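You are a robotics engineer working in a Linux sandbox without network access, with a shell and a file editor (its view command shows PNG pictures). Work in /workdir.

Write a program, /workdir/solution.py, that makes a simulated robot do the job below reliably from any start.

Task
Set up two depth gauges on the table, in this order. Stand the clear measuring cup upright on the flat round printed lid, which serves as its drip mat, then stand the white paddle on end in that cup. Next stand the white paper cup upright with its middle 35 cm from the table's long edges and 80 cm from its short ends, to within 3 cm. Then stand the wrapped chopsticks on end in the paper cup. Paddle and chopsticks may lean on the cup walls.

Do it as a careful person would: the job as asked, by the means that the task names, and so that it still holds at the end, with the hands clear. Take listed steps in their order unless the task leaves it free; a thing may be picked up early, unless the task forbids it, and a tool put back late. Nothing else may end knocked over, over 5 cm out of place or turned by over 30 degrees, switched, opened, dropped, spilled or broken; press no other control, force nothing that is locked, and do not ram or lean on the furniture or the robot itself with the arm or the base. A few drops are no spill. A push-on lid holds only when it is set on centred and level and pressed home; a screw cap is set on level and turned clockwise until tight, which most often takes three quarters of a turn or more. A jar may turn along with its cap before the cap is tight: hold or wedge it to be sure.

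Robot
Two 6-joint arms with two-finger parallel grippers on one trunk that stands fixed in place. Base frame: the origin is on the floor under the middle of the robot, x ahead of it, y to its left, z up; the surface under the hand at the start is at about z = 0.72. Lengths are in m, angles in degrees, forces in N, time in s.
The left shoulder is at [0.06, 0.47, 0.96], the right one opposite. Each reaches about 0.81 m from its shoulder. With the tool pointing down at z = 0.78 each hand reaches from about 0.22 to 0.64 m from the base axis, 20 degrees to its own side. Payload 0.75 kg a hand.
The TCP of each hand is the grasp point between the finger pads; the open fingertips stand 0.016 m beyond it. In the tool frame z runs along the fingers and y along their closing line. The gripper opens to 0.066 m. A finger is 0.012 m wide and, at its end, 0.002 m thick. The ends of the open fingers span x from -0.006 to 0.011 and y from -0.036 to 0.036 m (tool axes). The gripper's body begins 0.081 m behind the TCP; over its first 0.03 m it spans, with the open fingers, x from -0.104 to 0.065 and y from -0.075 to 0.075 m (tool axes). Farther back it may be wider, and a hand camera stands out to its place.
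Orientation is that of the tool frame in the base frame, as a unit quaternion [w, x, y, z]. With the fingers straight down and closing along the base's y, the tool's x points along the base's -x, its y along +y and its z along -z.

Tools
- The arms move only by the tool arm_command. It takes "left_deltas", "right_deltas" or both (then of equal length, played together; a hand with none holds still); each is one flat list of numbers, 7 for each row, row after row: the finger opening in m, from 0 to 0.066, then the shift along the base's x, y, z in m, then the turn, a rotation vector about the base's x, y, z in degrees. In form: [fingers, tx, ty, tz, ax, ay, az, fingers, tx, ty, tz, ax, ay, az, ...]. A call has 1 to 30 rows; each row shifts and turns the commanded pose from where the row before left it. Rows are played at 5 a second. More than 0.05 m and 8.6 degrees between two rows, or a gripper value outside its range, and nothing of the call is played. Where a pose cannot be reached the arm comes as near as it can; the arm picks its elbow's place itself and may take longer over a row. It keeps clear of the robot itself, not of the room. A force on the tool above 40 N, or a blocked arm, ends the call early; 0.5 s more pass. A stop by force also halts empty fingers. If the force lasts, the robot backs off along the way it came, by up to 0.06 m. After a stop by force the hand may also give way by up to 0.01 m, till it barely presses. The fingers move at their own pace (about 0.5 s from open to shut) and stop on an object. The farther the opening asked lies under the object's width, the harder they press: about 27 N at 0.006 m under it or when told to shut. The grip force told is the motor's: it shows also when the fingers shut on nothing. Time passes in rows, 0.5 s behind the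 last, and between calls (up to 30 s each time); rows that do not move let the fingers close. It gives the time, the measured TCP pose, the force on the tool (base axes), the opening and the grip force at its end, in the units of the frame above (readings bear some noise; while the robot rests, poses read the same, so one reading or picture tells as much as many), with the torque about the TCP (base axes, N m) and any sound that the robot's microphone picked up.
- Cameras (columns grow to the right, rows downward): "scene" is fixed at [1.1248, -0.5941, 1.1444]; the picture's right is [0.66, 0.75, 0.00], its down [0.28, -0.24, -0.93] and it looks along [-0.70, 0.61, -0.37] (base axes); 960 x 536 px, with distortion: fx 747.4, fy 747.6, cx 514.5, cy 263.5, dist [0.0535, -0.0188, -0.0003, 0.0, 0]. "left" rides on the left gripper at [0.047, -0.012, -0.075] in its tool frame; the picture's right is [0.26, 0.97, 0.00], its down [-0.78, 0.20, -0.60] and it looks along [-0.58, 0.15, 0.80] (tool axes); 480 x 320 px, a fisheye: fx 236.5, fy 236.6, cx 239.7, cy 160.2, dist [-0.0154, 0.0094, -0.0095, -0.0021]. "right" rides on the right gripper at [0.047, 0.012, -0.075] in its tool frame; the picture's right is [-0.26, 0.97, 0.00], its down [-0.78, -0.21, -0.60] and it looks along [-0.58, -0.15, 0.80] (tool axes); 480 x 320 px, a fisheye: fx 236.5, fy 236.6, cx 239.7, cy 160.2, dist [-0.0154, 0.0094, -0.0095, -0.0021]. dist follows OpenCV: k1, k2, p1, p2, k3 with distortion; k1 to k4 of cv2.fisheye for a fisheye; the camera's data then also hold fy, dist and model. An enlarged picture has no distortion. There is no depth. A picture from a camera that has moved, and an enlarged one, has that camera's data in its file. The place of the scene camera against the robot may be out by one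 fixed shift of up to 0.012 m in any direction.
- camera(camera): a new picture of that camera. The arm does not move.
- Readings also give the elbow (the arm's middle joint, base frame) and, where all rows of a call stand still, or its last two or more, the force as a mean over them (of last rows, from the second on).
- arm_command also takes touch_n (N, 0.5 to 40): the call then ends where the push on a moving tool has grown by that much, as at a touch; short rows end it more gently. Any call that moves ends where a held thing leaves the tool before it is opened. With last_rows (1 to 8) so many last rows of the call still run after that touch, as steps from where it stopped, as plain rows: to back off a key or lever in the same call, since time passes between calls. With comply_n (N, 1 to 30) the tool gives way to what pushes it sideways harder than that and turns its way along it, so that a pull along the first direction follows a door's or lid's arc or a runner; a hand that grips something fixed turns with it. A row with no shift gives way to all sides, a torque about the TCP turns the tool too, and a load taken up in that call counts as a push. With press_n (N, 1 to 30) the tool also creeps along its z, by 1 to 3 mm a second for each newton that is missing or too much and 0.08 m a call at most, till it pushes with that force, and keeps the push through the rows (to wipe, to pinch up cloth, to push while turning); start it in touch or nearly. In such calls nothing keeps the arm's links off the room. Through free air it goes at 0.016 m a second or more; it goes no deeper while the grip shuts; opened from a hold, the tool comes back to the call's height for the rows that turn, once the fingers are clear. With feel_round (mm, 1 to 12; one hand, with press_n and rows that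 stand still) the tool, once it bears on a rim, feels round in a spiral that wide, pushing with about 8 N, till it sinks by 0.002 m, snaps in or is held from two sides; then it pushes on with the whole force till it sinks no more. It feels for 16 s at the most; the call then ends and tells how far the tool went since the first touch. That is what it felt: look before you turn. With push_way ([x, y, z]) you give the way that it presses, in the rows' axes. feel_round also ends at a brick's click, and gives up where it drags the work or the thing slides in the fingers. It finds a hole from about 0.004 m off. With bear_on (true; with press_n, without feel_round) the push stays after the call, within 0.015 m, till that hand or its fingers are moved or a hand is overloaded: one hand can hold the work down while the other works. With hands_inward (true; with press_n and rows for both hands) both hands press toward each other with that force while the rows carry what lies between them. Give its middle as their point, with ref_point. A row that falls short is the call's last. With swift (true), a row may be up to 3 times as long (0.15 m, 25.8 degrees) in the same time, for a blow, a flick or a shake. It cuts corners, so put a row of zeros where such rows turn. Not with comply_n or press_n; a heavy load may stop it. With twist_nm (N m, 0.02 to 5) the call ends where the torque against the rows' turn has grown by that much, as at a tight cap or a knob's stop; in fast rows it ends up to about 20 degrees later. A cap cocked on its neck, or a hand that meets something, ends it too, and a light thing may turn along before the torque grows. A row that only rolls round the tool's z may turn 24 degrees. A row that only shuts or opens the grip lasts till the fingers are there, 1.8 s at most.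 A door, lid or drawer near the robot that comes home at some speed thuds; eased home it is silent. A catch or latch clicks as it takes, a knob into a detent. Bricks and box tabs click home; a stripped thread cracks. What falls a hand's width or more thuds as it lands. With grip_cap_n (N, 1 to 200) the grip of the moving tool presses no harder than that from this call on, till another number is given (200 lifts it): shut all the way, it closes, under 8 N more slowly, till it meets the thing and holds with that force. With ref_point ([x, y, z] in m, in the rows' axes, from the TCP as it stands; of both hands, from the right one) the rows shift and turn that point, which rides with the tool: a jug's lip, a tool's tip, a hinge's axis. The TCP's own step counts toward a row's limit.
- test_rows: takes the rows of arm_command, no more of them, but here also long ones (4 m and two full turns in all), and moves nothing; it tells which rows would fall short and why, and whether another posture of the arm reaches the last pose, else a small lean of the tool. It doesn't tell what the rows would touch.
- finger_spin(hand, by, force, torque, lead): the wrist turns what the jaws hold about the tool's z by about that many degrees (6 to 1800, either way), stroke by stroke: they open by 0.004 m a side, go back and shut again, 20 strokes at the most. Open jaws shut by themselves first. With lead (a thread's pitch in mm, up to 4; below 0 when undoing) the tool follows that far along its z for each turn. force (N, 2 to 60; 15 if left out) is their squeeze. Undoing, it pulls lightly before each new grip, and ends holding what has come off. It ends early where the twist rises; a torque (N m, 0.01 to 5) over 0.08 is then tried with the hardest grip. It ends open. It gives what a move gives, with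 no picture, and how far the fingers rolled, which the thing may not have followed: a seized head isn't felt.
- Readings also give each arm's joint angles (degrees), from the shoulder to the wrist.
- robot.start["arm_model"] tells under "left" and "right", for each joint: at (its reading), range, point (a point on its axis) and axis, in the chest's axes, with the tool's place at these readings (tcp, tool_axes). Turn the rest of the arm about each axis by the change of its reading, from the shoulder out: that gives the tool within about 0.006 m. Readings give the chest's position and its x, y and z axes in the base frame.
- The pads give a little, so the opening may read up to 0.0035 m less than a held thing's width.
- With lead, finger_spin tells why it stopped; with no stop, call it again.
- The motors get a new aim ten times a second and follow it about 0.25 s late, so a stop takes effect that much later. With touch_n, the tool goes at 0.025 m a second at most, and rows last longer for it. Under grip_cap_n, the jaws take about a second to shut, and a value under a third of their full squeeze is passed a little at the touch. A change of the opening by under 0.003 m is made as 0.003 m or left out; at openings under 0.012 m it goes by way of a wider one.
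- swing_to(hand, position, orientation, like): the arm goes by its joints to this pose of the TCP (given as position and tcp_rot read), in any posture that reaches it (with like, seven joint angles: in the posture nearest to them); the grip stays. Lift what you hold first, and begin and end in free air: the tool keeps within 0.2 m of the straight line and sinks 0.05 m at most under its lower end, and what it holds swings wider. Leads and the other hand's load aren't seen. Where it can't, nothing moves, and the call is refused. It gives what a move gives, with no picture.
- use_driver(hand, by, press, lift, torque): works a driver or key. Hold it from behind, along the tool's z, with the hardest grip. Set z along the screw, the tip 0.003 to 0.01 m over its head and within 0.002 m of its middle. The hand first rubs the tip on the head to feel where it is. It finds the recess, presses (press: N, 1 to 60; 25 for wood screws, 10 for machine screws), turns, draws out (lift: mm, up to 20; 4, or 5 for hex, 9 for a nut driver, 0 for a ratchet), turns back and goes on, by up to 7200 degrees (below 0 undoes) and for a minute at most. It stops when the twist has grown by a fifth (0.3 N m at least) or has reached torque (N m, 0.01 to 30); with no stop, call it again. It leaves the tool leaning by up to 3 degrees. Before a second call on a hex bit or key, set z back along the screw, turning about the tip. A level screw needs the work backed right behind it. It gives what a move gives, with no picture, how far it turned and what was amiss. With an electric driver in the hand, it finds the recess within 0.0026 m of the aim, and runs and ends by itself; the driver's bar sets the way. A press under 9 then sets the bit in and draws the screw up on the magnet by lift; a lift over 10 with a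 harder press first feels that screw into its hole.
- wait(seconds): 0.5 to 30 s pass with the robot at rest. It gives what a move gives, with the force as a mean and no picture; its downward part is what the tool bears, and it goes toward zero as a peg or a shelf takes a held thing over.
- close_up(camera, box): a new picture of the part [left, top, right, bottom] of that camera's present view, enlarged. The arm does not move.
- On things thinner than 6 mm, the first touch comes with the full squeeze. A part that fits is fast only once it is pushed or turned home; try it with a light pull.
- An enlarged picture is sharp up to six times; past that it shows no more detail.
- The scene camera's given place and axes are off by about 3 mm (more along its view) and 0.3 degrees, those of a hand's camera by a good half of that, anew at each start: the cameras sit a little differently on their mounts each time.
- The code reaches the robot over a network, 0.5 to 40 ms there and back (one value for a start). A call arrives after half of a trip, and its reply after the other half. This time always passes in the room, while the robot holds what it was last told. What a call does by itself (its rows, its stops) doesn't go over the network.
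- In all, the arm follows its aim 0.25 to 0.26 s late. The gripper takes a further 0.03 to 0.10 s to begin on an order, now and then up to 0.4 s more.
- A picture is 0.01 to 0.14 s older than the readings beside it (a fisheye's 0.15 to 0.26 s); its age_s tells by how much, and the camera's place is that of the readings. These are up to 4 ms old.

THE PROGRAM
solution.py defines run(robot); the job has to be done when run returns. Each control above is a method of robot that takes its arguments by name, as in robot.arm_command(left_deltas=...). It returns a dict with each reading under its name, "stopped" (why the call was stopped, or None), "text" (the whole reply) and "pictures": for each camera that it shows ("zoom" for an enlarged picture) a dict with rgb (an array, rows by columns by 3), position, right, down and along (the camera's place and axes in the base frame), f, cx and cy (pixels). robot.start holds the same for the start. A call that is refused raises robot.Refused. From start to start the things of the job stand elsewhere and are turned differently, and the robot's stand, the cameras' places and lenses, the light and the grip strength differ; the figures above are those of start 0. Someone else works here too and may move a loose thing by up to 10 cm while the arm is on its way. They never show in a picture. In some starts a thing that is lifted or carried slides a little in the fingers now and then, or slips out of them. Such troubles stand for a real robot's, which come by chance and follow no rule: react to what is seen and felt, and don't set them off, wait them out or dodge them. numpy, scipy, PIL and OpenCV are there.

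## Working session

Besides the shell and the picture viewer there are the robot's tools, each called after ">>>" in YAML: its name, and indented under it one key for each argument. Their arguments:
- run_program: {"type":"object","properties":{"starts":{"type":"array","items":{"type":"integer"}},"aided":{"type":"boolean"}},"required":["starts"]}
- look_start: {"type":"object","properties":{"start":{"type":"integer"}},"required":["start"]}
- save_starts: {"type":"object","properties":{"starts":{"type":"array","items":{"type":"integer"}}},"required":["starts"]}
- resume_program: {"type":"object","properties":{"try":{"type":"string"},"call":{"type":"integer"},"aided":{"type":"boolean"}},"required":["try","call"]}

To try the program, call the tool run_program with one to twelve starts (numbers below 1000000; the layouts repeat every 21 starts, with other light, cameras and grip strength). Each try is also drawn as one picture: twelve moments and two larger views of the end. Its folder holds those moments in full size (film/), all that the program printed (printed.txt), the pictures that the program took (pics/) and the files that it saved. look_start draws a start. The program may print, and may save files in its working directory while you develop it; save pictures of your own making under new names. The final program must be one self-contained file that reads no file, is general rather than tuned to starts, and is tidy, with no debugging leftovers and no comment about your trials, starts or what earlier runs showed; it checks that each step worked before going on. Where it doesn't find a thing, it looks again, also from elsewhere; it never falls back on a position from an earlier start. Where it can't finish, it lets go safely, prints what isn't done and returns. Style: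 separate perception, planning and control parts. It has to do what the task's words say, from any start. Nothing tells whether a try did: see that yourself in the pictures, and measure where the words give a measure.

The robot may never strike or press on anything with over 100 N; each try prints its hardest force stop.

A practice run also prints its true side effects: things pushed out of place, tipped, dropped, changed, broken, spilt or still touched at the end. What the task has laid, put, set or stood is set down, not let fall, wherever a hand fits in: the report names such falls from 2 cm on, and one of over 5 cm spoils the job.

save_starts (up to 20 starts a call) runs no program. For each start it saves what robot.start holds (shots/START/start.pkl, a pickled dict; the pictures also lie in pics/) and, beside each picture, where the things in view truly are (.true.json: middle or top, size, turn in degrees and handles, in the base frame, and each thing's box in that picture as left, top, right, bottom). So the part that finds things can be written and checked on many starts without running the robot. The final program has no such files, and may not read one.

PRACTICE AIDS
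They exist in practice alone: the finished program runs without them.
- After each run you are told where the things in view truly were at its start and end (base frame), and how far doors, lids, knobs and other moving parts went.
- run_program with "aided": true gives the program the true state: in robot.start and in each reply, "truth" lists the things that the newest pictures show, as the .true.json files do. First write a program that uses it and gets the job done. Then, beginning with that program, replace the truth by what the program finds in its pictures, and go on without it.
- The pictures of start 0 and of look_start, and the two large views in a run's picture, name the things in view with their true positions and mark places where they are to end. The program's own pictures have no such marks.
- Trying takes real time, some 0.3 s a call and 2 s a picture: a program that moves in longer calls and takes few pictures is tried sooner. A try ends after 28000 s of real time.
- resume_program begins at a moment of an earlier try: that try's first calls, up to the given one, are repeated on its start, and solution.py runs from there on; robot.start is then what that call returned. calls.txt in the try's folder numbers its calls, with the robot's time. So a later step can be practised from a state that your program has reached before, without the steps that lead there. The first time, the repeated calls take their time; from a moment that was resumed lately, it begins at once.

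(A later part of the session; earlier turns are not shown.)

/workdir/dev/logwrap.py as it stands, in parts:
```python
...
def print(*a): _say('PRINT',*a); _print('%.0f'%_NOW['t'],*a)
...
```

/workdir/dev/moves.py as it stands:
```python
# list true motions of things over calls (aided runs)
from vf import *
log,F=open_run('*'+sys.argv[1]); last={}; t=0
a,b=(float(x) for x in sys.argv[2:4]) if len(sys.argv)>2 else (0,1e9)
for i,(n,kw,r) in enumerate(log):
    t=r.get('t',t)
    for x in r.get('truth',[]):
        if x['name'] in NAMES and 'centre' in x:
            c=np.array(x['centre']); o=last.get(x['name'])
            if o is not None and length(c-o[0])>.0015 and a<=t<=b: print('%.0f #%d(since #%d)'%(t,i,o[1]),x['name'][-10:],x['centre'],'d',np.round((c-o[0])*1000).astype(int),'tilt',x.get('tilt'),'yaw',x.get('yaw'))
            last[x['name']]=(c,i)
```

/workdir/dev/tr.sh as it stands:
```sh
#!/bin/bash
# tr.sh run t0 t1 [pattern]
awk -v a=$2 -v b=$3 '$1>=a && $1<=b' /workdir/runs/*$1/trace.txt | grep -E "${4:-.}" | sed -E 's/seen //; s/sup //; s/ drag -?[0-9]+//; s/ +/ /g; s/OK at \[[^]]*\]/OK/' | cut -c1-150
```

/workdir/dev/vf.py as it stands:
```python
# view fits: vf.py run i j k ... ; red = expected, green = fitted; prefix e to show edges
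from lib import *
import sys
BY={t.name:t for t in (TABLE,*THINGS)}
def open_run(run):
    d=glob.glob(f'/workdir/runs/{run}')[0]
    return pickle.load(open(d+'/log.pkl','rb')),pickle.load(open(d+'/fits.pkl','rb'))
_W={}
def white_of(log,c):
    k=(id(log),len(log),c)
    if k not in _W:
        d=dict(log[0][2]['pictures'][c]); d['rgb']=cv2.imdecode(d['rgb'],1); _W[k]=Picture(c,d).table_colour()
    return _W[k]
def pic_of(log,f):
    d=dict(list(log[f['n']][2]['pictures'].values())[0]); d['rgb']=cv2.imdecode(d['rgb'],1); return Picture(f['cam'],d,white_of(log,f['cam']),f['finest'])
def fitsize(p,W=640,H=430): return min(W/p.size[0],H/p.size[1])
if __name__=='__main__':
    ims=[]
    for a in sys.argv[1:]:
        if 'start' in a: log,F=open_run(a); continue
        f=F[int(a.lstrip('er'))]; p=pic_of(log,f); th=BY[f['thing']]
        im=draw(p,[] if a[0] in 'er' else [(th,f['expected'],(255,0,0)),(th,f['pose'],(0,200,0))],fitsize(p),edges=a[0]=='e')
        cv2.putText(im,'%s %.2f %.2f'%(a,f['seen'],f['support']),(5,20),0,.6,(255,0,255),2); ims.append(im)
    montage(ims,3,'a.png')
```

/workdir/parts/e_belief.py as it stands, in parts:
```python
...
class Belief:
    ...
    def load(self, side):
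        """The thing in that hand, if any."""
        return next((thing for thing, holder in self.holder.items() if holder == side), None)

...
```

```bash
cd /workdir/dev && ./tr.sh 016_start123 0 640 'PLAN|PRINT|TODO|!!!' | cut -c1-130; ./tr.sh 016_start123 178 228 'move|fingers|measur'; python3 moves.py 016_start123 20 360 | cut -c1-110 | grep -v "d \[ *-\?[0-9] \+-\?[0-9] \+-\?[0-9]\]" | head -50; ./tr.sh 016_start123 555 570 'move|fingers'
```

```text
 22.2 #18 TODO ['measuring cup', 'paddle', 'paper cup', 'chopsticks']
 22.2 #18 PLAN right measuring cup -> lid hold [0.036 0.010 0.082] z [0.50 0.03 -0.86] skew [0 -0 -0] cost 0.9 0.1s
 34.8 #23 PRINT Setback: lost sight of the measuring cup.
 41.8 #31 TODO ['measuring cup', 'paddle', 'paper cup', 'chopsticks']
 41.8 #31 PLAN right measuring cup -> lid hold [-0.033 -0.019 0.082] z [0.43 0.26 -0.86] skew [-0 -0 -0] cost 1.0 0.1s
 84.5 #59 TODO ['paddle', 'paper cup', 'chopsticks']
 84.5 #59 PLAN left paddle -> table (relay) hold [0.019 -0.000 0.017] z [0.36 -0.45 -0.82] skew [-21 -0 -29] cost 10.6 0.3s
 136.9 #91 TODO ['paddle', 'paper cup', 'chopsticks']
 136.9 #91 PLAN right paddle -> measuring cup hold [-0.083 0.000 0.017] z [-0.00 0.17 -0.98] skew [0 0 0] cost 1.1 0.0s
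 163.2 #103 !!! stopped in row 7 (right hand): the held thing left the tool; the commanded pose is now the measured one None
 163.2 #103 PRINT Setback: the paddle slipped out of the fingers.
 171.9 #107 TODO ['paddle', 'paper cup', 'chopsticks']
 171.9 #107 PLAN right paddle -> measuring cup hold [-0.085 0.000 0.017] z [0.00 0.34 -0.94] skew [0 0 0] cost 1.8 0.0s
 188.0 #118 !!! stopped in row 1 (right hand): the force on the tool passed its limit at 52 N (the readings are from after the sto
 188.0 #118 PRINT Setback: the right arm stopped in row 1 (right hand): the force on the tool passed its limit at 52 N (the readin
 196.5 #122 TODO ['paddle', 'paper cup', 'chopsticks']
 196.5 #122 PLAN right paddle -> measuring cup hold [-0.080 0.000 0.016] z [0.00 0.00 -1.00] skew [0 0 0] cost 2.6 0.0s
 223.1 #140 PRINT Setback: the measuring cup has moved.
 226.3 #142 TODO ['measuring cup', 'paddle', 'paper cup', 'chopsticks']
 226.3 #142 PRINT Setback: an earlier step has come undone.
 254.3 #158 TODO ['measuring cup', 'paddle', 'paper cup', 'chopsticks']
 254.3 #158 PLAN right measuring cup -> lid hold [-0.033 -0.019 0.082] z [0.50 -0.10 -0.86] skew [-0 -0 -0] cost 1.1 0.0s
 291.3 #188 TODO ['paddle', 'paper cup', 'chopsticks']
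 291.3 #188 PLAN right paddle -> measuring cup hold [-0.083 0.000 0.017] z [-0.00 0.17 -0.98] skew [0 0 0] cost 1.2 0.0s
 319.8 #204 !!! stopped in row 17 (right hand): the held thing left the tool; the commanded pose is now the measured one None
 319.8 #204 PRINT Setback: the paddle slipped out of the fingers.
 328.9 #214 TODO ['paddle', 'paper cup', 'chopsticks']
 328.9 #214 PLAN right paddle -> table (relay) hold [0.019 -0.000 0.017] z [0.57 -0.02 -0.82] skew [0 0 -0] cost 8.1 0.2s
 354.1 #227 !!! stopped in row 8 (right hand): the held thing left the tool; the commanded pose is now the measured one None
 354.1 #227 PRINT Setback: the paddle slipped out of the fingers.
 363.4 #231 TODO ['paddle', 'paper cup', 'chopsticks']
 363.4 #231 PLAN right paddle -> table (relay) hold [0.019 -0.000 0.017] z [0.56 -0.14 -0.82] skew [7 -0 10] cost 9.5 0.2s
 408.5 #262 TODO ['paddle', 'paper cup', 'chopsticks']
 408.5 #262 PLAN right paddle -> measuring cup hold [-0.083 0.000 0.017] z [-0.15 0.09 -0.98] skew [0 0 0] cost 1.3 0.0s
 466.4 #296 TODO ['paper cup', 'chopsticks']
 466.4 #296 PLAN right paper cup -> table hold [0.042 0.011 0.097] z [0.25 -0.13 -0.96] skew [-0 -0 0] cost 0.8 0.2s
 504.0 #321 TODO ['measuring cup', 'chopsticks']
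 504.0 #321 PLAN right measuring cup -> lid hold [-0.036 -0.010 0.082] z [0.45 -0.22 -0.86] skew [0 -0 0] cost 3.4 0.1s
 542.3 #351 TODO ['chopsticks']
 542.3 #351 PLAN left chopsticks -> paper cup hold [0.078 -0.000 0.017] z [0.17 -0.05 -0.98] skew [-0 0 0] cost 2.2 0.0s
 566.6 #364 !!! stopped in row 1 (left hand): the force on the tool passed its limit at 44 N (the readings are from after the stop
 566.6 #364 PRINT Setback: the left arm stopped in row 1 (left hand): the force on the tool passed its limit at 44 N (the readings
 575.3 #368 TODO ['chopsticks']
 575.3 #368 PLAN left chopsticks -> paper cup hold [0.080 -0.000 0.017] z [0.33 -0.10 -0.94] skew [-0 0 -0] cost 3.2 0.0s
 620.6 #404 TODO []
 630.1 #411 TODO []
 180.6 #111 move r to [0.339 -0.165 0.762] q [40 28 117 36 27 -80] off [-0.2 -0.4 0.4] 0.1deg F [-6 -7 6] w 0.0659
 183.1 #114 move r to [0.339 -0.165 0.744] q [40 31 117 40 25 -84] off [0.3 0.8 -0.1] 0.2deg F [-5 -6 8] w 0.0441
 184.5 #115 move r to [0.339 -0.166 0.741] q [40 32 117 40 24 -85] off [0.7 0.4 0.8] 0.3deg F [-5 -3 8] w 0.0441
 185.8 #116 move r to [0.339 -0.166 0.739] q [40 32 117 41 24 -85] off [0.5 0.3 1.4] 0.2deg F [-9 -6 10] w 0.0443
 187.2 #117 move r to [0.339 -0.166 0.737] q [40 32 117 42 25 -86] off [0.9 0.4 3.1] 0.5deg F [-6 -6 18] w 0.0448
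 188.0 #118 !!! stopped in row 1 (right hand): the force on the tool passed its limit at 52 N (the readings are from after the stop); the commanded po
 188.0 #118 PRINT Setback: the right arm stopped in row 1 (right hand): the force on the tool passed its limit at 52 N (the readings are from after th
 189.3 #119 fingers r 0.028 -> 0.0279 0.1
 191.7 #120 move r to [0.336 -0.164 0.800] q [40 23 117 30 33 -73] off [-1.6 -0.9 -3.2] 1.0deg F [-1 1 -10] w 0.0279
 196.5 #121 move r to [0.320 -0.550 1.100] q [-15 -15 97 -1 99 -15] off [5.9 5.7 7.9] 1.4deg F [1 0 -8] w 0.0659
 196.5 #122 fit127 sw measur 1.00 0.87 sur 0 tint 1.00 [0 -0 -0 0 0 0] OK err [2.1 2.5 1.0] tilt 0.0/0
 196.5 #122 PLAN right paddle -> measuring cup hold [-0.080 0.000 0.016] z [0.00 0.00 -1.00] skew [0 0 0] cost 2.6 0.0s
 202.2 #123 move r to [0.338 -0.160 0.796] q [48 28 105 0 48 -41] off [-5.4 -3.5 -5.9] 0.8deg F [2 0 6] w 0.0659
 205.4 #126 move r to [0.337 -0.160 0.761] q [48 33 105 -1 44 -40] off [0.9 -0.7 -0.1] 0.4deg F [-7 -9 7] w 0.0659
 208.3 #129 move r to [0.337 -0.160 0.743] q [48 35 105 -0 42 -39] off [-0.2 0.8 0.1] 0.5deg F [-6 -8 5] w 0.0439
 209.6 #130 move r to [0.337 -0.160 0.740] q [48 35 105 -1 40 -40] off [0.8 1.8 0.7] 1.0deg F [2 2 6] w 0.0439
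 211.0 #131 move r to [0.337 -0.160 0.738] q [48 36 105 0 41 -39] off [-0.0 0.1 0.2] 0.7deg F [-9 -9 4] w 0.0439
 212.3 #132 move r to [0.337 -0.160 0.735] q [48 36 105 -1 40 -40] off [0.1 0.2 3.0] 0.2deg F [3 3 16] w 0.0443
 213.7 #133 fingers r 0 -> 0.0171 32.5
 215.7 #134 move r to [0.331 -0.158 0.768] q [48 32 105 -1 44 -39] off [3.6 -3.0 -6.2] 0.5deg F [6 7 -10] w 0.0169
 217.0 #135 move r to [0.331 -0.158 0.768] q [49 31 105 -0 45 -39] off [2.2 -0.6 0.3] 0.7deg F [9 10 -10] w 0.0169
 223.1 #138 move r to [0.729 -0.314 1.022] q [22 43 54 -55 43 -110] off [5.8 4.7 -10.0] 3.3deg F [-19 -7 0] w 0.0167
 223.1 #139 fit145 rw measur 0.62 0.66 sur 0 tint 1.00 [-0 -4 1 -0 0 -0] OK err [-14.6 26.3 1.0] tilt 0.0/0
 223.1 #140 fit147 sw measur 0.99 0.84 sur 16 tint 1.00 [-3 -28 -0 -0 0 0] LOOSE OK err [2.2 0.7 0.1] tilt 0.0/0
 223.1 #140 PRINT Setback: the measuring cup has moved.
 226.3 #141 move r to [0.733 -0.308 1.035] q [22 43 50 -51 46 -115] off [1.6 -0.3 -4.8] 0.8deg F [0 0 -7] w 0.0167
 226.3 #142 fit150 sw measur 1.00 0.88 sur 0 tint 1.00 [-1 -1 -1 0 0 0] OK err [2.1 -1.1 -0.7] tilt 0.0/0
 226.3 #142 TODO ['measuring cup', 'paddle', 'paper cup', 'chopsticks']
35 #19(since #18) suring cup [0.627, -0.524, 0.765] d [-56 -27   0] tilt 0 yaw -126.0
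35 #21(since #20) suring cup [0.609, -0.533, 0.765] d [-15  -7   0] tilt 0 yaw -126.0
61 #40(since #39) suring cup [0.606, -0.531, 0.79] d [-1  0 25] tilt 0 yaw -124.0
67 #43(since #42) suring cup [0.68, -0.303, 0.802] d [  74  228   12] tilt 3 yaw -167.0
70 #47(since #46) suring cup [0.684, -0.296, 0.79] d [  4   7 -10] tilt 0 yaw -166.0
74 #51(since #50) suring cup [0.682, -0.303, 0.779] d [ -2  -7 -11] tilt 1 yaw -165.0
108 #70(since #69) ing paddle [0.693, 0.208, 0.724] d [14 -2  0] tilt 0 yaw 129.0
110 #71(since #70) ing paddle [0.69, 0.208, 0.742] d [-3  0 18] tilt 1 yaw 129.0
112 #72(since #71) ing paddle [0.693, 0.206, 0.753] d [ 3 -2 11] tilt 1 yaw 129.0
118 #75(since #74) ing paddle [0.343, -0.074, 0.765] d [-350 -280   12] tilt 1 yaw 90.0
121 #78(since #77) ing paddle [0.338, -0.081, 0.747] d [ -5  -7 -18] tilt 1 yaw 90.0
216 #134(since #133) ing paddle [0.333, -0.083, 0.748] d [ 4 -4 24] tilt 0 yaw 88.0
223 #138(since #137) suring cup [0.7, -0.324, 0.77] d [ 17 -24   0] tilt 0 yaw -155.0
223 #138(since #137) ing paddle [0.724, -0.31, 0.929] d [ 392 -230  174] tilt 77 yaw 158.0
226 #141(since #140) ing paddle [0.725, -0.309, 0.948] d [  1   1  19] tilt 76 yaw 157.0
232 #143(since #142) ing paddle [0.561, -0.47, 0.757] d [-164 -161 -191] tilt 4 yaw 89.0
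236 #146(since #145) ing paddle [0.568, -0.457, 0.747] d [  7  12 -10] tilt 4 yaw 90.0
238 #149(since #148) ing paddle [0.567, -0.472, 0.729] d [ -1 -15 -18] tilt 0 yaw 90.0
269 #167(since #166) suring cup [0.699, -0.326, 0.793] d [ 0 -1 20] tilt 5 yaw -155.0
271 #168(since #167) suring cup [0.699, -0.324, 0.804] d [  0   2  11] tilt 6 yaw -155.0
274 #171(since #170) suring cup [0.677, -0.301, 0.802] d [-22  23  -2] tilt 0 yaw -157.0
276 #175(since #174) suring cup [0.679, -0.297, 0.79] d [  2   4 -12] tilt 1 yaw -154.0
312 #200(since #199) ing paddle [0.565, -0.469, 0.745] d [-1  2 21] tilt 1 yaw 90.0
320 #204(since #203) ing paddle [0.761, -0.493, 0.724] d [197 -25 -30] tilt 0 yaw 178.0
 557.2 #356 move l to [0.352 0.142 0.761] q [-53 33 105 14 33 -43] off [-0.3 -0.1 -0.5] 0.5deg F [3 -2 6] w 0.0657
 560.3 #359 move l to [0.352 0.142 0.743] q [-53 35 105 14 31 -43] off [0.1 0.4 0.0] 0.2deg F [-6 6 6] w 0.0437
 561.7 #360 move l to [0.352 0.142 0.740] q [-53 36 105 14 31 -44] off [0.5 0.6 0.9] 0.3deg F [-3 6 7] w 0.0437
 563.0 #361 move l to [0.352 0.142 0.738] q [-53 36 105 14 30 -43] off [0.9 -1.5 0.0] 0.8deg F [-5 7 6] w 0.0437
 564.4 #362 move l to [0.352 0.142 0.735] q [-53 36 105 14 30 -44] off [-0.8 -1.0 1.0] 0.1deg F [-3 6 7] w 0.0437
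 565.8 #363 move l to [0.352 0.142 0.733] q [-53 36 105 14 30 -44] off [-0.5 -0.8 3.0] 0.5deg F [-9 9 12] w 0.0433
 568.0 #365 fingers l 0.028 -> 0.0276 0.1
```

```bash
cd /workdir/dev && cat > an9.py <<'E'
from vf import *
import os
for d in sorted(glob.glob('../runs/01[56]*'))[3:]:
    log=pickle.load(open(d+'/log.pkl','rb')); prev=None
    for i,(n,kw,r) in enumerate(log):
        if n!='arm_command': continue
        s='left' if 'left_deltas' in kw else 'right'
        if kw[s+'_deltas'][0]==0 and prev[s+'_gripper_width']>.035:
            w,x,y,z=r[s+'_tcp_rot']; R=Rotation.from_quat([x,y,z,w]).as_matrix()
            dp=(np.array(r[s+'_position'])-prev[s+'_position'])*1000
            print(d[-3:],i,s[0],'F0',np.int32(prev[s+'_contact_force']),'F1',np.int32(r[s+'_contact_force']),'dp',dp,'y',R[:,1],'w %.3f'%r[s+'_gripper_width'],(r['stopped'] or '')[60:80])
        prev=r
E
python3 an9.py; ./tr.sh 016_start123 215 224; ./tr.sh 016_start123 455 545 'measur|lid|TODO' | head -50; python3 moves.py 016_start123 440 545 | cut -c1-110
```

```text
120 61 l F0 [-13   5   9] F1 [-16   8  10] dp [-0.9  0.4 -0.2] y [-1.0  0.1  0.0] w 0.017 
120 126 l F0 [-8  5 18] F1 [-7  0 17] dp [ 0.8 -0.3  0.1] y [ 1.0 -0.1  0.0] w 0.011 
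121 87 l F0 [-23   6   9] F1 [-25   5   8] dp [ 1.8 -0.9  0.2] y [ 1.0  0.3 -0.0] w 0.017 
121 121 r F0 [-5 -6 18] F1 [ -4 -12  10] dp [ 9.0 -2.6  0.0] y [-0.9  0.5 -0.0] w 0.017 
121 210 l F0 [-15   0  11] F1 [-14   0  11] dp [ 0.6  1.3 -0.1] y [ 0.4 -0.9  0.0] w 0.011 
122 62 l F0 [-29  13  11] F1 [-10   6  10] dp [-0.3 -0.4 -0.1] y [ 1.0 -0.2  0.0] w 0.017 
122 96 r F0 [-2 -4  9] F1 [  0   5  12] dp [-0.2 -0.5 -0.1] y [ 0.5  0.9  0.1] w 0.017 
122 123 l F0 [ 8 -7 11] F1 [ 12 -11  10] dp [ 0.5 -0.1  0.0] y [-1.0 -0.1 -0.0] w 0.017 
122 157 r F0 [ 12  12   9] F1 [-15 -18   9] dp [-1.4 -2.7 -0.1] y [-0.5 -0.8 -0.0] w 0.017 
122 174 r F0 [-8 -8 10] F1 [-11 -13   9] dp [ 0.4  0.0  0.0] y [-0.5 -0.8 -0.0] w 0.017 
122 234 l F0 [-13   3   9] F1 [-15   4   9] dp [ 0.0  0.3 -0.2] y [ 0.7 -0.7  0.0] w 0.011 
124 62 l F0 [12 -7  8] F1 [-4  1  7] dp [-1.1 -0.9  0.0] y [ 0.5  0.9  0.0] w 0.017 
124 94 r F0 [-10  -8   8] F1 [-10 -10   9] dp [ 1.3 -0.7  0.0] y [-1.0  0.0 -0.0] w 0.017 
124 155 r F0 [ 2  3  5] F1 [ 4  6  7] dp [-0.1 -1.1 -0.2] y [-0.9 -0.4 -0.0] w 0.011 
125 70 l F0 [-19   7   9] F1 [-15   5   7] dp [ 0.8 -0.6  0.1] y [-0.3  1.0 -0.0] w 0.017 
125 100 r F0 [  4  10   8] F1 [  0   1  11] dp [ 1.4 -0.8 -0.2] y [-0.0  1.0  0.0] w 0.017 
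125 164 l F0 [-6  2 16] F1 [-4  3 12] dp [ 2.2  0.9  0.0] y [ 1.0  0.3  0.0] w 0.011 
126 75 l F0 [ 0  0  7] F1 [-18   6   7] dp [-0.5  0.2  0.0] y [ 0.8 -0.6  0.0] w 0.017 
126 108 r F0 [ 11  11  10] F1 [ 3  1  9] dp [ 2.8 -2.2  0.0] y [-0.9  0.5 -0.1] w 0.017 
126 166 l F0 [-5  8  7] F1 [-7 11  9] dp [ 0.1  1.2  0.2] y [-0.3 -1.0  0.0] w 0.011 
123 70 l F0 [-7  2  6] F1 [-19   6   9] dp [ 0.4 -0.2  0.2] y [ 0.8  0.6  0.1] w 0.017 
123 102 r F0 [-5 -9 11] F1 [-10  -7  12] dp [-2.2  2.5 -0.3] y [-1.0  0.0  0.0] w 0.017 
123 118 r F0 [-6 -6 17] F1 [ 0  0  0] dp [-2.4  0.6  0.0] y [-1.0  0.0  0.0] w 0.036 its limit at 52 N (t
123 133 r F0 [  2   3  15] F1 [-4  2 20] dp [-6.4  1.5 -0.1] y [-1.0  0.0  0.0] w 0.017 
123 199 r F0 [ 6 -2  8] F1 [ 6 -4 11] dp [-2.5  0.4 -0.1] y [-1.0  0.0  0.0] w 0.017 
123 226 r F0 [-11   1   7] F1 [-20   2   9] dp [ 0.1  2.8 -0.2] y [ 0.0  1.0  0.0] w 0.017 
123 243 r F0 [-23  -1  11] F1 [-18   0  10] dp [ 0.6  4.9  0.1] y [ 0.2  1.0  0.0] w 0.017 
123 275 r F0 [-11  -6  10] F1 [-9 -6 10] dp [ 0.2 -0.8 -0.1] y [-0.5 -0.8  0.0] w 0.017 
123 364 l F0 [-9  9 12] F1 [-2  2  0] dp [ 2.8  5.5 -0.2] y [ 0.3  0.9  0.0] w 0.018 ts limit at 44 N (th
123 378 l F0 [-7  8 11] F1 [-6 10  7] dp [ 1.6  0.5 -0.3] y [ 0.4  0.9  0.0] w 0.011 
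 215.7 #134 move r to [0.331 -0.158 0.768] q [48 32 105 -1 44 -39] off [3.6 -3.0 -6.2] 0.5deg F [6 7 -10] w 0.0169
 217.0 #135 move r to [0.331 -0.158 0.768] q [49 31 105 -0 45 -39] off [2.2 -0.6 0.3] 0.7deg F [9 10 -10] w 0.0169
 217.0 #136 fit138 rw table 0.04 1.00 sur 0 tint 0.00 [-0 0 -1 -0 0 0]
 217.0 #136 fit139 rw chopst 0.54 0.87 sur 0 tint 0.00 [-0 1 -1 0 -0 -1] OK yaw 164 elev 0.0 err [1.4 1.4 0.5] tilt 0.0/0
 217.0 #136 fit140 rw paddle 0.87 0.87 sur 0 tint 1.00 [-1 -1 -0 -0 -0 -1] OK yaw 88 elev 0.0 err [2.8 0.6 1.2] tilt 0.2/0
 217.0 #137 fit141 sw paddle 0.98 0.76 sur 3 tint 1.00 [-3 2 -3 1 3 2] LOOSE OK yaw 91 elev -4.5 err [-0.6 -7.0 -3.8] tilt 5.0/0
 217.0 #137 PLACE
 223.1 #138 move r to [0.729 -0.314 1.022] q [22 43 54 -55 43 -110] off [5.8 4.7 -10.0] 3.3deg F [-19 -7 0] w 0.0167
 223.1 #139 fit142 rw table 0.26 0.58 sur 1 tint 0.00 [-1 -3 -1 -0 0 0]
 223.1 #139 fit143 rw lid 0.00 0.00 sur 0 tint 0.33 [0 0 0 0 0 0]
 223.1 #139 fit144 rw paddle 0.68 0.84 sur 3 tint 1.00 [7 -2 -15 -1 10 -2] OK yaw 162 elev -76.4 err [3.4 3.5 -0.9] tilt 76.5/77
 223.1 #139 fit145 rw measur 0.62 0.66 sur 0 tint 1.00 [-0 -4 1 -0 0 -0] OK err [-14.6 26.3 1.0] tilt 0.0/0
 223.1 #140 fit146 sw paddle 0.88 0.73 sur 1 tint 1.00 [-3 0 0 -1 1 -0] OK yaw 160 elev -76.8 err [1.5 5.6 -0.1] tilt 76.8/77
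 223.1 #140 fit147 sw measur 0.99 0.84 sur 16 tint 1.00 [-3 -28 -0 -0 0 0] LOOSE OK err [2.2 0.7 0.1] tilt 0.0/0
 223.1 #140 PRINT Setback: the measuring cup has moved.
 223.1 #140 LIFT_CLEAR
 456.8 #290 fit322 rw lid 0.09 0.91 sur 20 tint 0.00 [13 30 1 0 -0 -0]
 456.8 #290 fit324 rw measur 0.66 0.81 sur 0 tint 1.00 [1 2 0 -0 0 -0] OK err [2.8 1.6 1.0] tilt 0.0/0
 456.8 #291 fit325 sw measur 1.00 0.84 sur 0 tint 1.00 [0 -0 -0 -0 0 -0] OK err [2.8 1.5 0.9] tilt 0.0/0
 466.4 #295 fit327 rw lid 0.48 0.88 sur 1 tint 0.33 [-1 -5 0 -0 0 0] OK err [1.0 2.8 0.7] tilt 0.0/0
 466.4 #295 fit328 rw measur 1.00 0.84 sur 1 tint 0.88 [3 4 0 -0 0 -0] LOOSE OK err [-1.0 3.7 1.1] tilt 0.0/0
 466.4 #296 fit332 sw lid 0.56 0.93 sur 0 tint 0.00 [1 -2 0 -0 0 0] OK err [1.2 2.9 0.7] tilt 0.0/0
 466.4 #296 fit333 sw measur 1.00 0.88 sur 1 tint 1.00 [0 -5 -0 -0 0 -0] OK err [1.7 3.0 1.6] tilt 0.0/0
 466.4 #296 TODO ['paper cup', 'chopsticks']
 473.8 #298 fit337 rw lid 0.51 0.92 sur 0 tint 0.00 [-4 -0 -1 0 0 -0] OK err [1.3 2.7 0.6] tilt 0.0/0
 473.8 #298 fit338 rw measur 1.00 0.74 sur 0 tint 0.75 [1 1 0 0 -0 -0] OK err [1.7 3.7 1.9] tilt 0.0/0
 477.2 #301 fit342 rw lid 0.42 0.94 sur 0 tint 0.00 [-1 -4 1 0 -0 -0] OK err [1.3 2.7 0.7] tilt 0.0/0
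 477.2 #301 fit343 rw measur 1.00 0.76 sur 1 tint 0.88 [-2 1 -1 -0 0 -0] OK err [1.6 3.4 1.3] tilt 0.0/0
 483.5 #306 fit347 rw lid 0.00 0.00 sur 0 tint 0.00 [0 0 0 0 0 0]
 483.5 #306 fit348 rw measur 0.00 0.00 sur 0 tint 1.00 [0 0 0 0 0 0]
 504.0 #321 fit363 sw lid 0.57 0.94 sur 0 tint 0.00 [1 -4 -0 0 -0 -0] LOOSE OK err [5.4 3.4 0.7] tilt 0.0/0
 504.0 #321 fit364 sw measur 1.00 0.83 sur 0 tint 1.00 [-1 -4 -0 -0 0 -0] OK err [2.2 3.2 1.4] tilt 0.0/0
 504.0 #321 TODO ['measuring cup', 'chopsticks']
 504.0 #321 PLAN right measuring cup -> lid hold [-0.036 -0.010 0.082] z [0.45 -0.22 -0.86] skew [0 -0 0] cost 3.4 0.1s
 511.3 #323 fit368 rw lid 0.03 0.60 sur 0 tint 0.00 [-2 1 -0 0 0 -0]
 511.3 #323 fit369 rw measur 0.47 0.80 sur 2 tint 1.00 [-2 2 2 -0 -0 0] OK err [2.1 3.2 1.5] tilt 0.0/0
 511.3 #324 fit370 sw measur 1.00 0.82 sur 0 tint 1.00 [-1 -2 -0 -0 0 -0] OK err [2.4 3.0 1.6] tilt 0.0/0
 514.1 #326 fit372 rw lid 0.11 0.76 sur 0 tint 0.12 [-1 -1 0 0 0 -0]
 514.1 #326 fit373 rw measur 0.52 0.75 sur 0 tint 1.00 [-1 1 -0 -0 0 0] OK err [2.3 3.0 1.6] tilt 0.0/0
 514.1 #327 fit374 sw measur 1.00 0.82 sur 0 tint 1.00 [-0 -2 -0 -0 0 -0] OK err [2.5 2.9 1.6] tilt 0.0/0
 522.4 #332 fit376 rw lid 0.13 0.85 sur 0 tint 0.17 [0 0 0 0 0 0]
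 522.4 #332 fit377 rw measur 0.63 0.72 sur 0 tint 1.00 [-1 0 -0 -2 -0 3] OK err [3.8 3.0 0.8] tilt 2.1/2
 522.4 #333 fit378 sw measur 0.99 0.75 sur 0 tint 1.00 [-0 3 1 1 -0 -1] OK err [2.5 3.1 1.6] tilt 1.4/2
 525.6 #335 fit380 rw measur 0.62 0.69 sur 3 tint 1.00 [5 -6 -2 -2 -2 -2] OK err [7.1 1.8 0.3] tilt 3.0/2
 525.6 #335 fit381 rw lid 0.11 1.00 sur 0 tint 0.25 [1 4 0 0 0 0]
 525.6 #336 fit382 rz lid 0.27 0.80 sur 0 tint 0.25 [1 3 0 0 -0 0]
 525.6 #337 fit383 sw measur 1.00 0.78 sur 1 tint 1.00 [-1 8 1 3 1 3] OK err [2.8 2.8 0.9] tilt 2.2/2
 525.6 #337 fit384 sw lid 0.88 0.99 sur 0 tint 0.00 [0 3 -0 -0 -0 -0] OK err [5.1 2.8 0.7] tilt 0.0/0
 529.2 #339 fit386 rw measur 0.62 0.79 sur 1 tint 1.00 [-2 4 1 1 1 3] OK err [0.7 4.6 1.7] tilt 1.5/0
 529.2 #339 fit387 rw lid 0.10 0.60 sur 1 tint 0.17 [-1 6 -0 0 0 0]
 529.2 #340 fit388 rz lid 0.32 0.85 sur 0 tint 0.38 [-0 2 -1 -0 0 0] OK err [4.8 2.7 0.7] tilt 0.0/0
 529.2 #341 fit389 sw measur 1.00 0.73 sur 0 tint 1.00 [-0 -0 -1 -0 0 -0] OK err [2.3 4.7 1.9] tilt 1.2/0
 529.2 #341 fit390 sw lid 0.71 0.97 sur 0 tint 0.00 [-3 0 0 -0 -0 -0] OK err [4.7 2.0 0.7] tilt 0.0/0
 542.3 #349 fit392 rw lid 0.03 0.75 sur 0 tint 0.00 [-0 1 0 0 0 0]
 542.3 #349 fit393 rw measur 0.51 0.85 sur 2 tint 1.00 [-1 1 2 -0 -0 -0] OK err [1.0 3.1 1.1] tilt 0.0/0
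 542.3 #350 fit395 sw lid 0.70 0.91 sur 0 tint 0.00 [2 1 0 -0 -0 0] OK err [3.6 2.3 0.6] tilt 0.0/0
 542.3 #350 fit396 sw measur 1.00 0.81 sur 0 tint 1.00 [1 -2 -0 0 0 0] OK err [2.3 2.9 1.1] tilt 0.0/0
 542.3 #351 TODO ['chopsticks']
443 #280(since #279) ing paddle [0.73, -0.257, 0.887] d [310 -95 134] tilt 50 yaw -40.0
446 #281(since #280) suring cup [0.669, -0.289, 0.77] d [-12   8   0] tilt 0 yaw -151.0
446 #281(since #280) ing paddle [0.717, -0.265, 0.934] d [-13  -8  47] tilt 77 yaw -145.0
450 #285(since #284) ing paddle [0.691, -0.27, 0.938] d [-26  -5   4] tilt 69 yaw -139.0
455 #288(since #287) ing paddle [0.69, -0.268, 0.844] d [  0   2 -94] tilt 70 yaw -137.0
457 #289(since #288) ing paddle [0.691, -0.27, 0.833] d [  1  -2 -11] tilt 69 yaw -139.0
460 #292(since #291) suring cup [0.672, -0.286, 0.77] d [ 3  3  0] tilt 0 yaw -152.0
460 #292(since #291) ing paddle [0.698, -0.26, 0.824] d [ 7 10 -9] tilt 58 yaw -135.0
482 #304(since #303) paper cup [0.334, -0.37, 0.774] d [ 1  2  1] tilt 3 yaw -115.0
484 #305(since #304) paper cup [0.335, -0.37, 0.807] d [  1   0  33] tilt 3 yaw -115.0
489 #308(since #307) paper cup [0.496, 0.004, 0.787] d [161 374 -20] tilt 5 yaw -16.0
492 #311(since #310) paper cup [0.499, 0.002, 0.79] d [ 3 -2  3] tilt 1 yaw -13.0
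495 #314(since #313) paper cup [0.498, 0.002, 0.777] d [ -1   0 -13] tilt 1 yaw -11.0
496 #315(since #314) paper cup [0.499, 0.0, 0.773] d [ 1 -2 -4] tilt 1 yaw -12.0
498 #316(since #315) paper cup [0.498, 0.004, 0.773] d [-1  4  0] tilt 0 yaw -11.0
519 #329(since #328) suring cup [0.667, -0.283, 0.771] d [-5  3  1] tilt 2 yaw -143.0
519 #329(since #328) ing paddle [0.665, -0.246, 0.825] d [-33  14   1] tilt 58 yaw -86.0
521 #330(since #329) suring cup [0.664, -0.283, 0.791] d [-3  0 20] tilt 1 yaw -142.0
521 #330(since #329) ed cup lid [0.683, -0.295, 0.722] d [-1  1 -1] tilt 0 yaw 36.0
521 #330(since #329) ing paddle [0.662, -0.246, 0.845] d [-3  0 20] tilt 58 yaw -87.0
522 #331(since #330) suring cup [0.668, -0.285, 0.802] d [ 4 -2 11] tilt 2 yaw -143.0
522 #331(since #330) ing paddle [0.666, -0.248, 0.856] d [ 4 -2 11] tilt 58 yaw -87.0
526 #334(since #333) suring cup [0.687, -0.293, 0.806] d [19 -8  4] tilt 2 yaw -131.0
526 #334(since #333) ing paddle [0.678, -0.259, 0.861] d [ 12 -11   5] tilt 59 yaw -75.0
529 #338(since #337) suring cup [0.685, -0.296, 0.788] d [ -2  -3 -18] tilt 0 yaw -137.0
529 #338(since #337) ing paddle [0.68, -0.259, 0.842] d [  2   0 -19] tilt 57 yaw -83.0
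532 #342(since #341) suring cup [0.685, -0.297, 0.775] d [  0  -1 -13] tilt 1 yaw -140.0
532 #342(since #341) ing paddle [0.681, -0.26, 0.829] d [  1  -1 -13] tilt 57 yaw -84.0
534 #343(since #342) suring cup [0.685, -0.296, 0.773] d [ 0  1 -2] tilt 1 yaw -141.0
534 #343(since #342) ing paddle [0.682, -0.259, 0.827] d [ 1  1 -2] tilt 58 yaw -85.0
535 #344(since #343) suring cup [0.686, -0.297, 0.771] d [ 1 -1 -2] tilt 1 yaw -140.0
535 #344(since #343) ing paddle [0.682, -0.26, 0.825] d [ 0 -1 -2] tilt 57 yaw -84.0
```

```bash
cd /workdir/dev && for r in ../runs/0{09,1}*; do [ -f $r/trace.txt ] && grep -h "held thing left" $r/trace.txt | sed "s#^#$(basename $r) #" | cut -c1-70; done; ./tr.sh 016_start123 155 164 'move|fingers';echo; ./tr.sh 016_start123 304 320 'move|fingers|paddle'; echo; ./tr.sh 016_start123 346 355 'move|fingers'; echo; ./tr.sh 015_start122 152 166 'move|fingers|paddle'; echo; ./tr.sh 015_start122 252 261 'move|fingers|paddle'; python3 - <<'E'
from vf import *
log,F=open_run('*016_start123')
for i in (103,204,227): r=log[i][2]; print(i,r['right_gripper_width'],r['right_grip_force'],r['right_position'],log[i-1][2].get('right_position'),len(log[i][1]['right_deltas'])/7)
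E
```

```text
010_start108   94.3 #61 !!! stopped in row 7 (left hand): the held thi
010_start111  105.2 #68 !!! stopped in row 5 (left hand): the held thi
011_start113  259.7 #156 !!! stopped in row 6 (left hand): the held th
012_start114  126.6 #82 !!! stopped in row 8 (right hand): the held th
012_start114  264.9 #170 !!! stopped in row 6 (left hand): the held th
015_start122  166.2 #101 !!! stopped in row 16 (right hand): the held 
015_start122  261.1 #159 !!! stopped in row 5 (right hand): the held t
016_start123  163.2 #103 !!! stopped in row 7 (right hand): the held t
016_start123  319.8 #204 !!! stopped in row 17 (right hand): the held 
016_start123  354.1 #227 !!! stopped in row 8 (right hand): the held t
 156.9 #99 move r to [0.341 -0.163 0.744] q [44 33 111 14 32 -57] off [-0.3 -1.3 -0.5] 0.3deg F [-5 -5 8] w 0.0441
 158.2 #100 move r to [0.341 -0.163 0.740] q [44 33 111 14 31 -57] off [0.2 -1.2 0.0] 0.1deg F [-6 -7 6] w 0.0441
 159.6 #101 move r to [0.341 -0.163 0.737] q [44 33 111 14 31 -57] off [-0.0 -0.9 2.0] 0.1deg F [-5 -9 12] w 0.0441
 160.9 #102 fingers r 0 -> 0.0169 32.9
 163.2 #103 PRINT Setback: the paddle slipped out of the fingers.

 304.8 #195 move r to [0.570 -0.550 0.744] q [-13 52 70 11 62 -107] off [1.4 0.7 1.3] 0.2deg F [-12 2 6] w 0.0439
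 306.1 #196 move r to [0.570 -0.550 0.742] q [-13 52 71 11 62 -108] off [-0.6 1.1 -0.1] 0.3deg F [4 -1 4] w 0.0439
 307.4 #197 move r to [0.570 -0.550 0.739] q [-13 53 70 11 62 -107] off [1.1 -1.2 -0.0] 0.4deg F [-15 4 5] w 0.0439
 308.8 #198 move r to [0.570 -0.550 0.736] q [-13 52 70 12 62 -108] off [1.4 -1.2 3.0] 0.4deg F [6 -3 8] w 0.0441
 310.2 #199 fingers r 0 -> 0.0169 33.3
 312.3 #200 move r to [0.569 -0.551 0.769] q [-13 50 71 11 65 -107] off [-1.7 2.0 -8.9] 0.7deg F [18 -4 -9] w 0.0167
 313.7 #201 move r to [0.569 -0.551 0.769] q [-13 49 71 12 65 -108] off [-1.6 2.8 -0.3] 0.7deg F [15 -3 -7] w 0.0167
 313.7 #202 fit232 rw paddle 0.82 0.85 sur 0 tint 1.00 [1 0 -2 -0 1 -0] OK yaw 90 elev 0.3 err [1.8 3.1 0.7] tilt 0.6/1
 313.7 #203 fit233 sw paddle 1.00 0.78 sur 1 tint 1.00 [-5 -1 -2 0 0 0] OK yaw 91 elev 0.3 err [2.9 2.7 0.9] tilt 0.7/1
 319.8 #204 PRINT Setback: the paddle slipped out of the fingers.

 347.2 #223 move r to [0.745 -0.489 0.738] q [-2 67 47 -0 32 1] off [1.3 0.8 -0.3] 0.5deg F [-24 1 6] w 0.0441
 348.6 #224 move r to [0.745 -0.489 0.735] q [-2 67 47 -1 32 2] off [0.8 0.7 2.9] 0.4deg F [-17 0 6] w 0.0441
 349.9 #225 move r to [0.745 -0.489 0.735] q [-2 67 47 -0 33 2] off [0.9 0.6 3.0] 0.2deg F [-12 1 8] w 0.0441
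 351.3 #226 fingers r 0 -> 0.0167 32.8
 354.1 #227 PRINT Setback: the paddle slipped out of the fingers.

 153.2 #94 move r to [0.346 -0.041 0.737] q [66 51 75 -25 55 113] off [1.1 0.7 1.2] 0.3deg F [-10 -18 8] w 0.0444
 154.6 #95 move r to [0.346 -0.041 0.735] q [66 51 75 -25 55 112] off [1.0 1.1 2.9] 0.3deg F [-2 -4 9] w 0.0444
 156.1 #96 fingers r 0 -> 0.0171 28.1
 158.3 #97 move r to [0.347 -0.040 0.768] q [66 48 76 -24 57 111] off [-2.6 -1.0 -9.1] 0.8deg F [7 16 -9] w 0.0171
 159.8 #98 move r to [0.347 -0.040 0.768] q [65 47 75 -24 58 110] off [1.6 1.1 1.7] 0.3deg F [3 5 -8] w 0.0168
 159.8 #99 fit107 rw paddle 0.75 0.79 sur 1 tint 1.00 [1 -0 -2 -0 -1 -1] OK yaw -30 elev 0.5 err [4.5 -0.9 -2.4] tilt 0.7/0
 159.8 #100 fit108 sw paddle 0.98 0.90 sur 1 tint 1.00 [1 0 2 0 -0 -1] OK yaw -30 elev 0.6 err [3.8 0.2 -1.2] tilt 0.7/0

 252.8 #154 move r to [0.410 -0.042 0.741] q [49 57 60 10 63 -103] off [-2.8 -1.3 -0.6] 0.5deg F [5 5 4] w 0.0441
 254.2 #155 move r to [0.410 -0.042 0.737] q [49 58 59 9 63 -103] off [1.2 1.6 0.9] 0.2deg F [-16 -18 7] w 0.0444
 255.5 #156 move r to [0.410 -0.042 0.735] q [49 58 59 10 62 -103] off [1.4 1.6 2.9] 0.5deg F [13 13 10] w 0.0444
 256.9 #157 fingers r 0 -> 0.0171 24.9
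 259.0 #158 move r to [0.410 -0.043 0.768] q [48 56 59 10 66 -102] off [-2.5 -1.8 -11.6] 1.2deg F [2 2 -8] w 0.0168
103 0.0 23.6 [0.3366, -0.1679, 0.7644] [0.3362, -0.1664, 0.7371] 7.0
204 0.0 25.1 [0.6475, -0.397, 1.0088] None 26.0
227 0.0 23.9 [0.7408, -0.4915, 0.7507] [0.7442, -0.4871, 0.7352] 8.0
```

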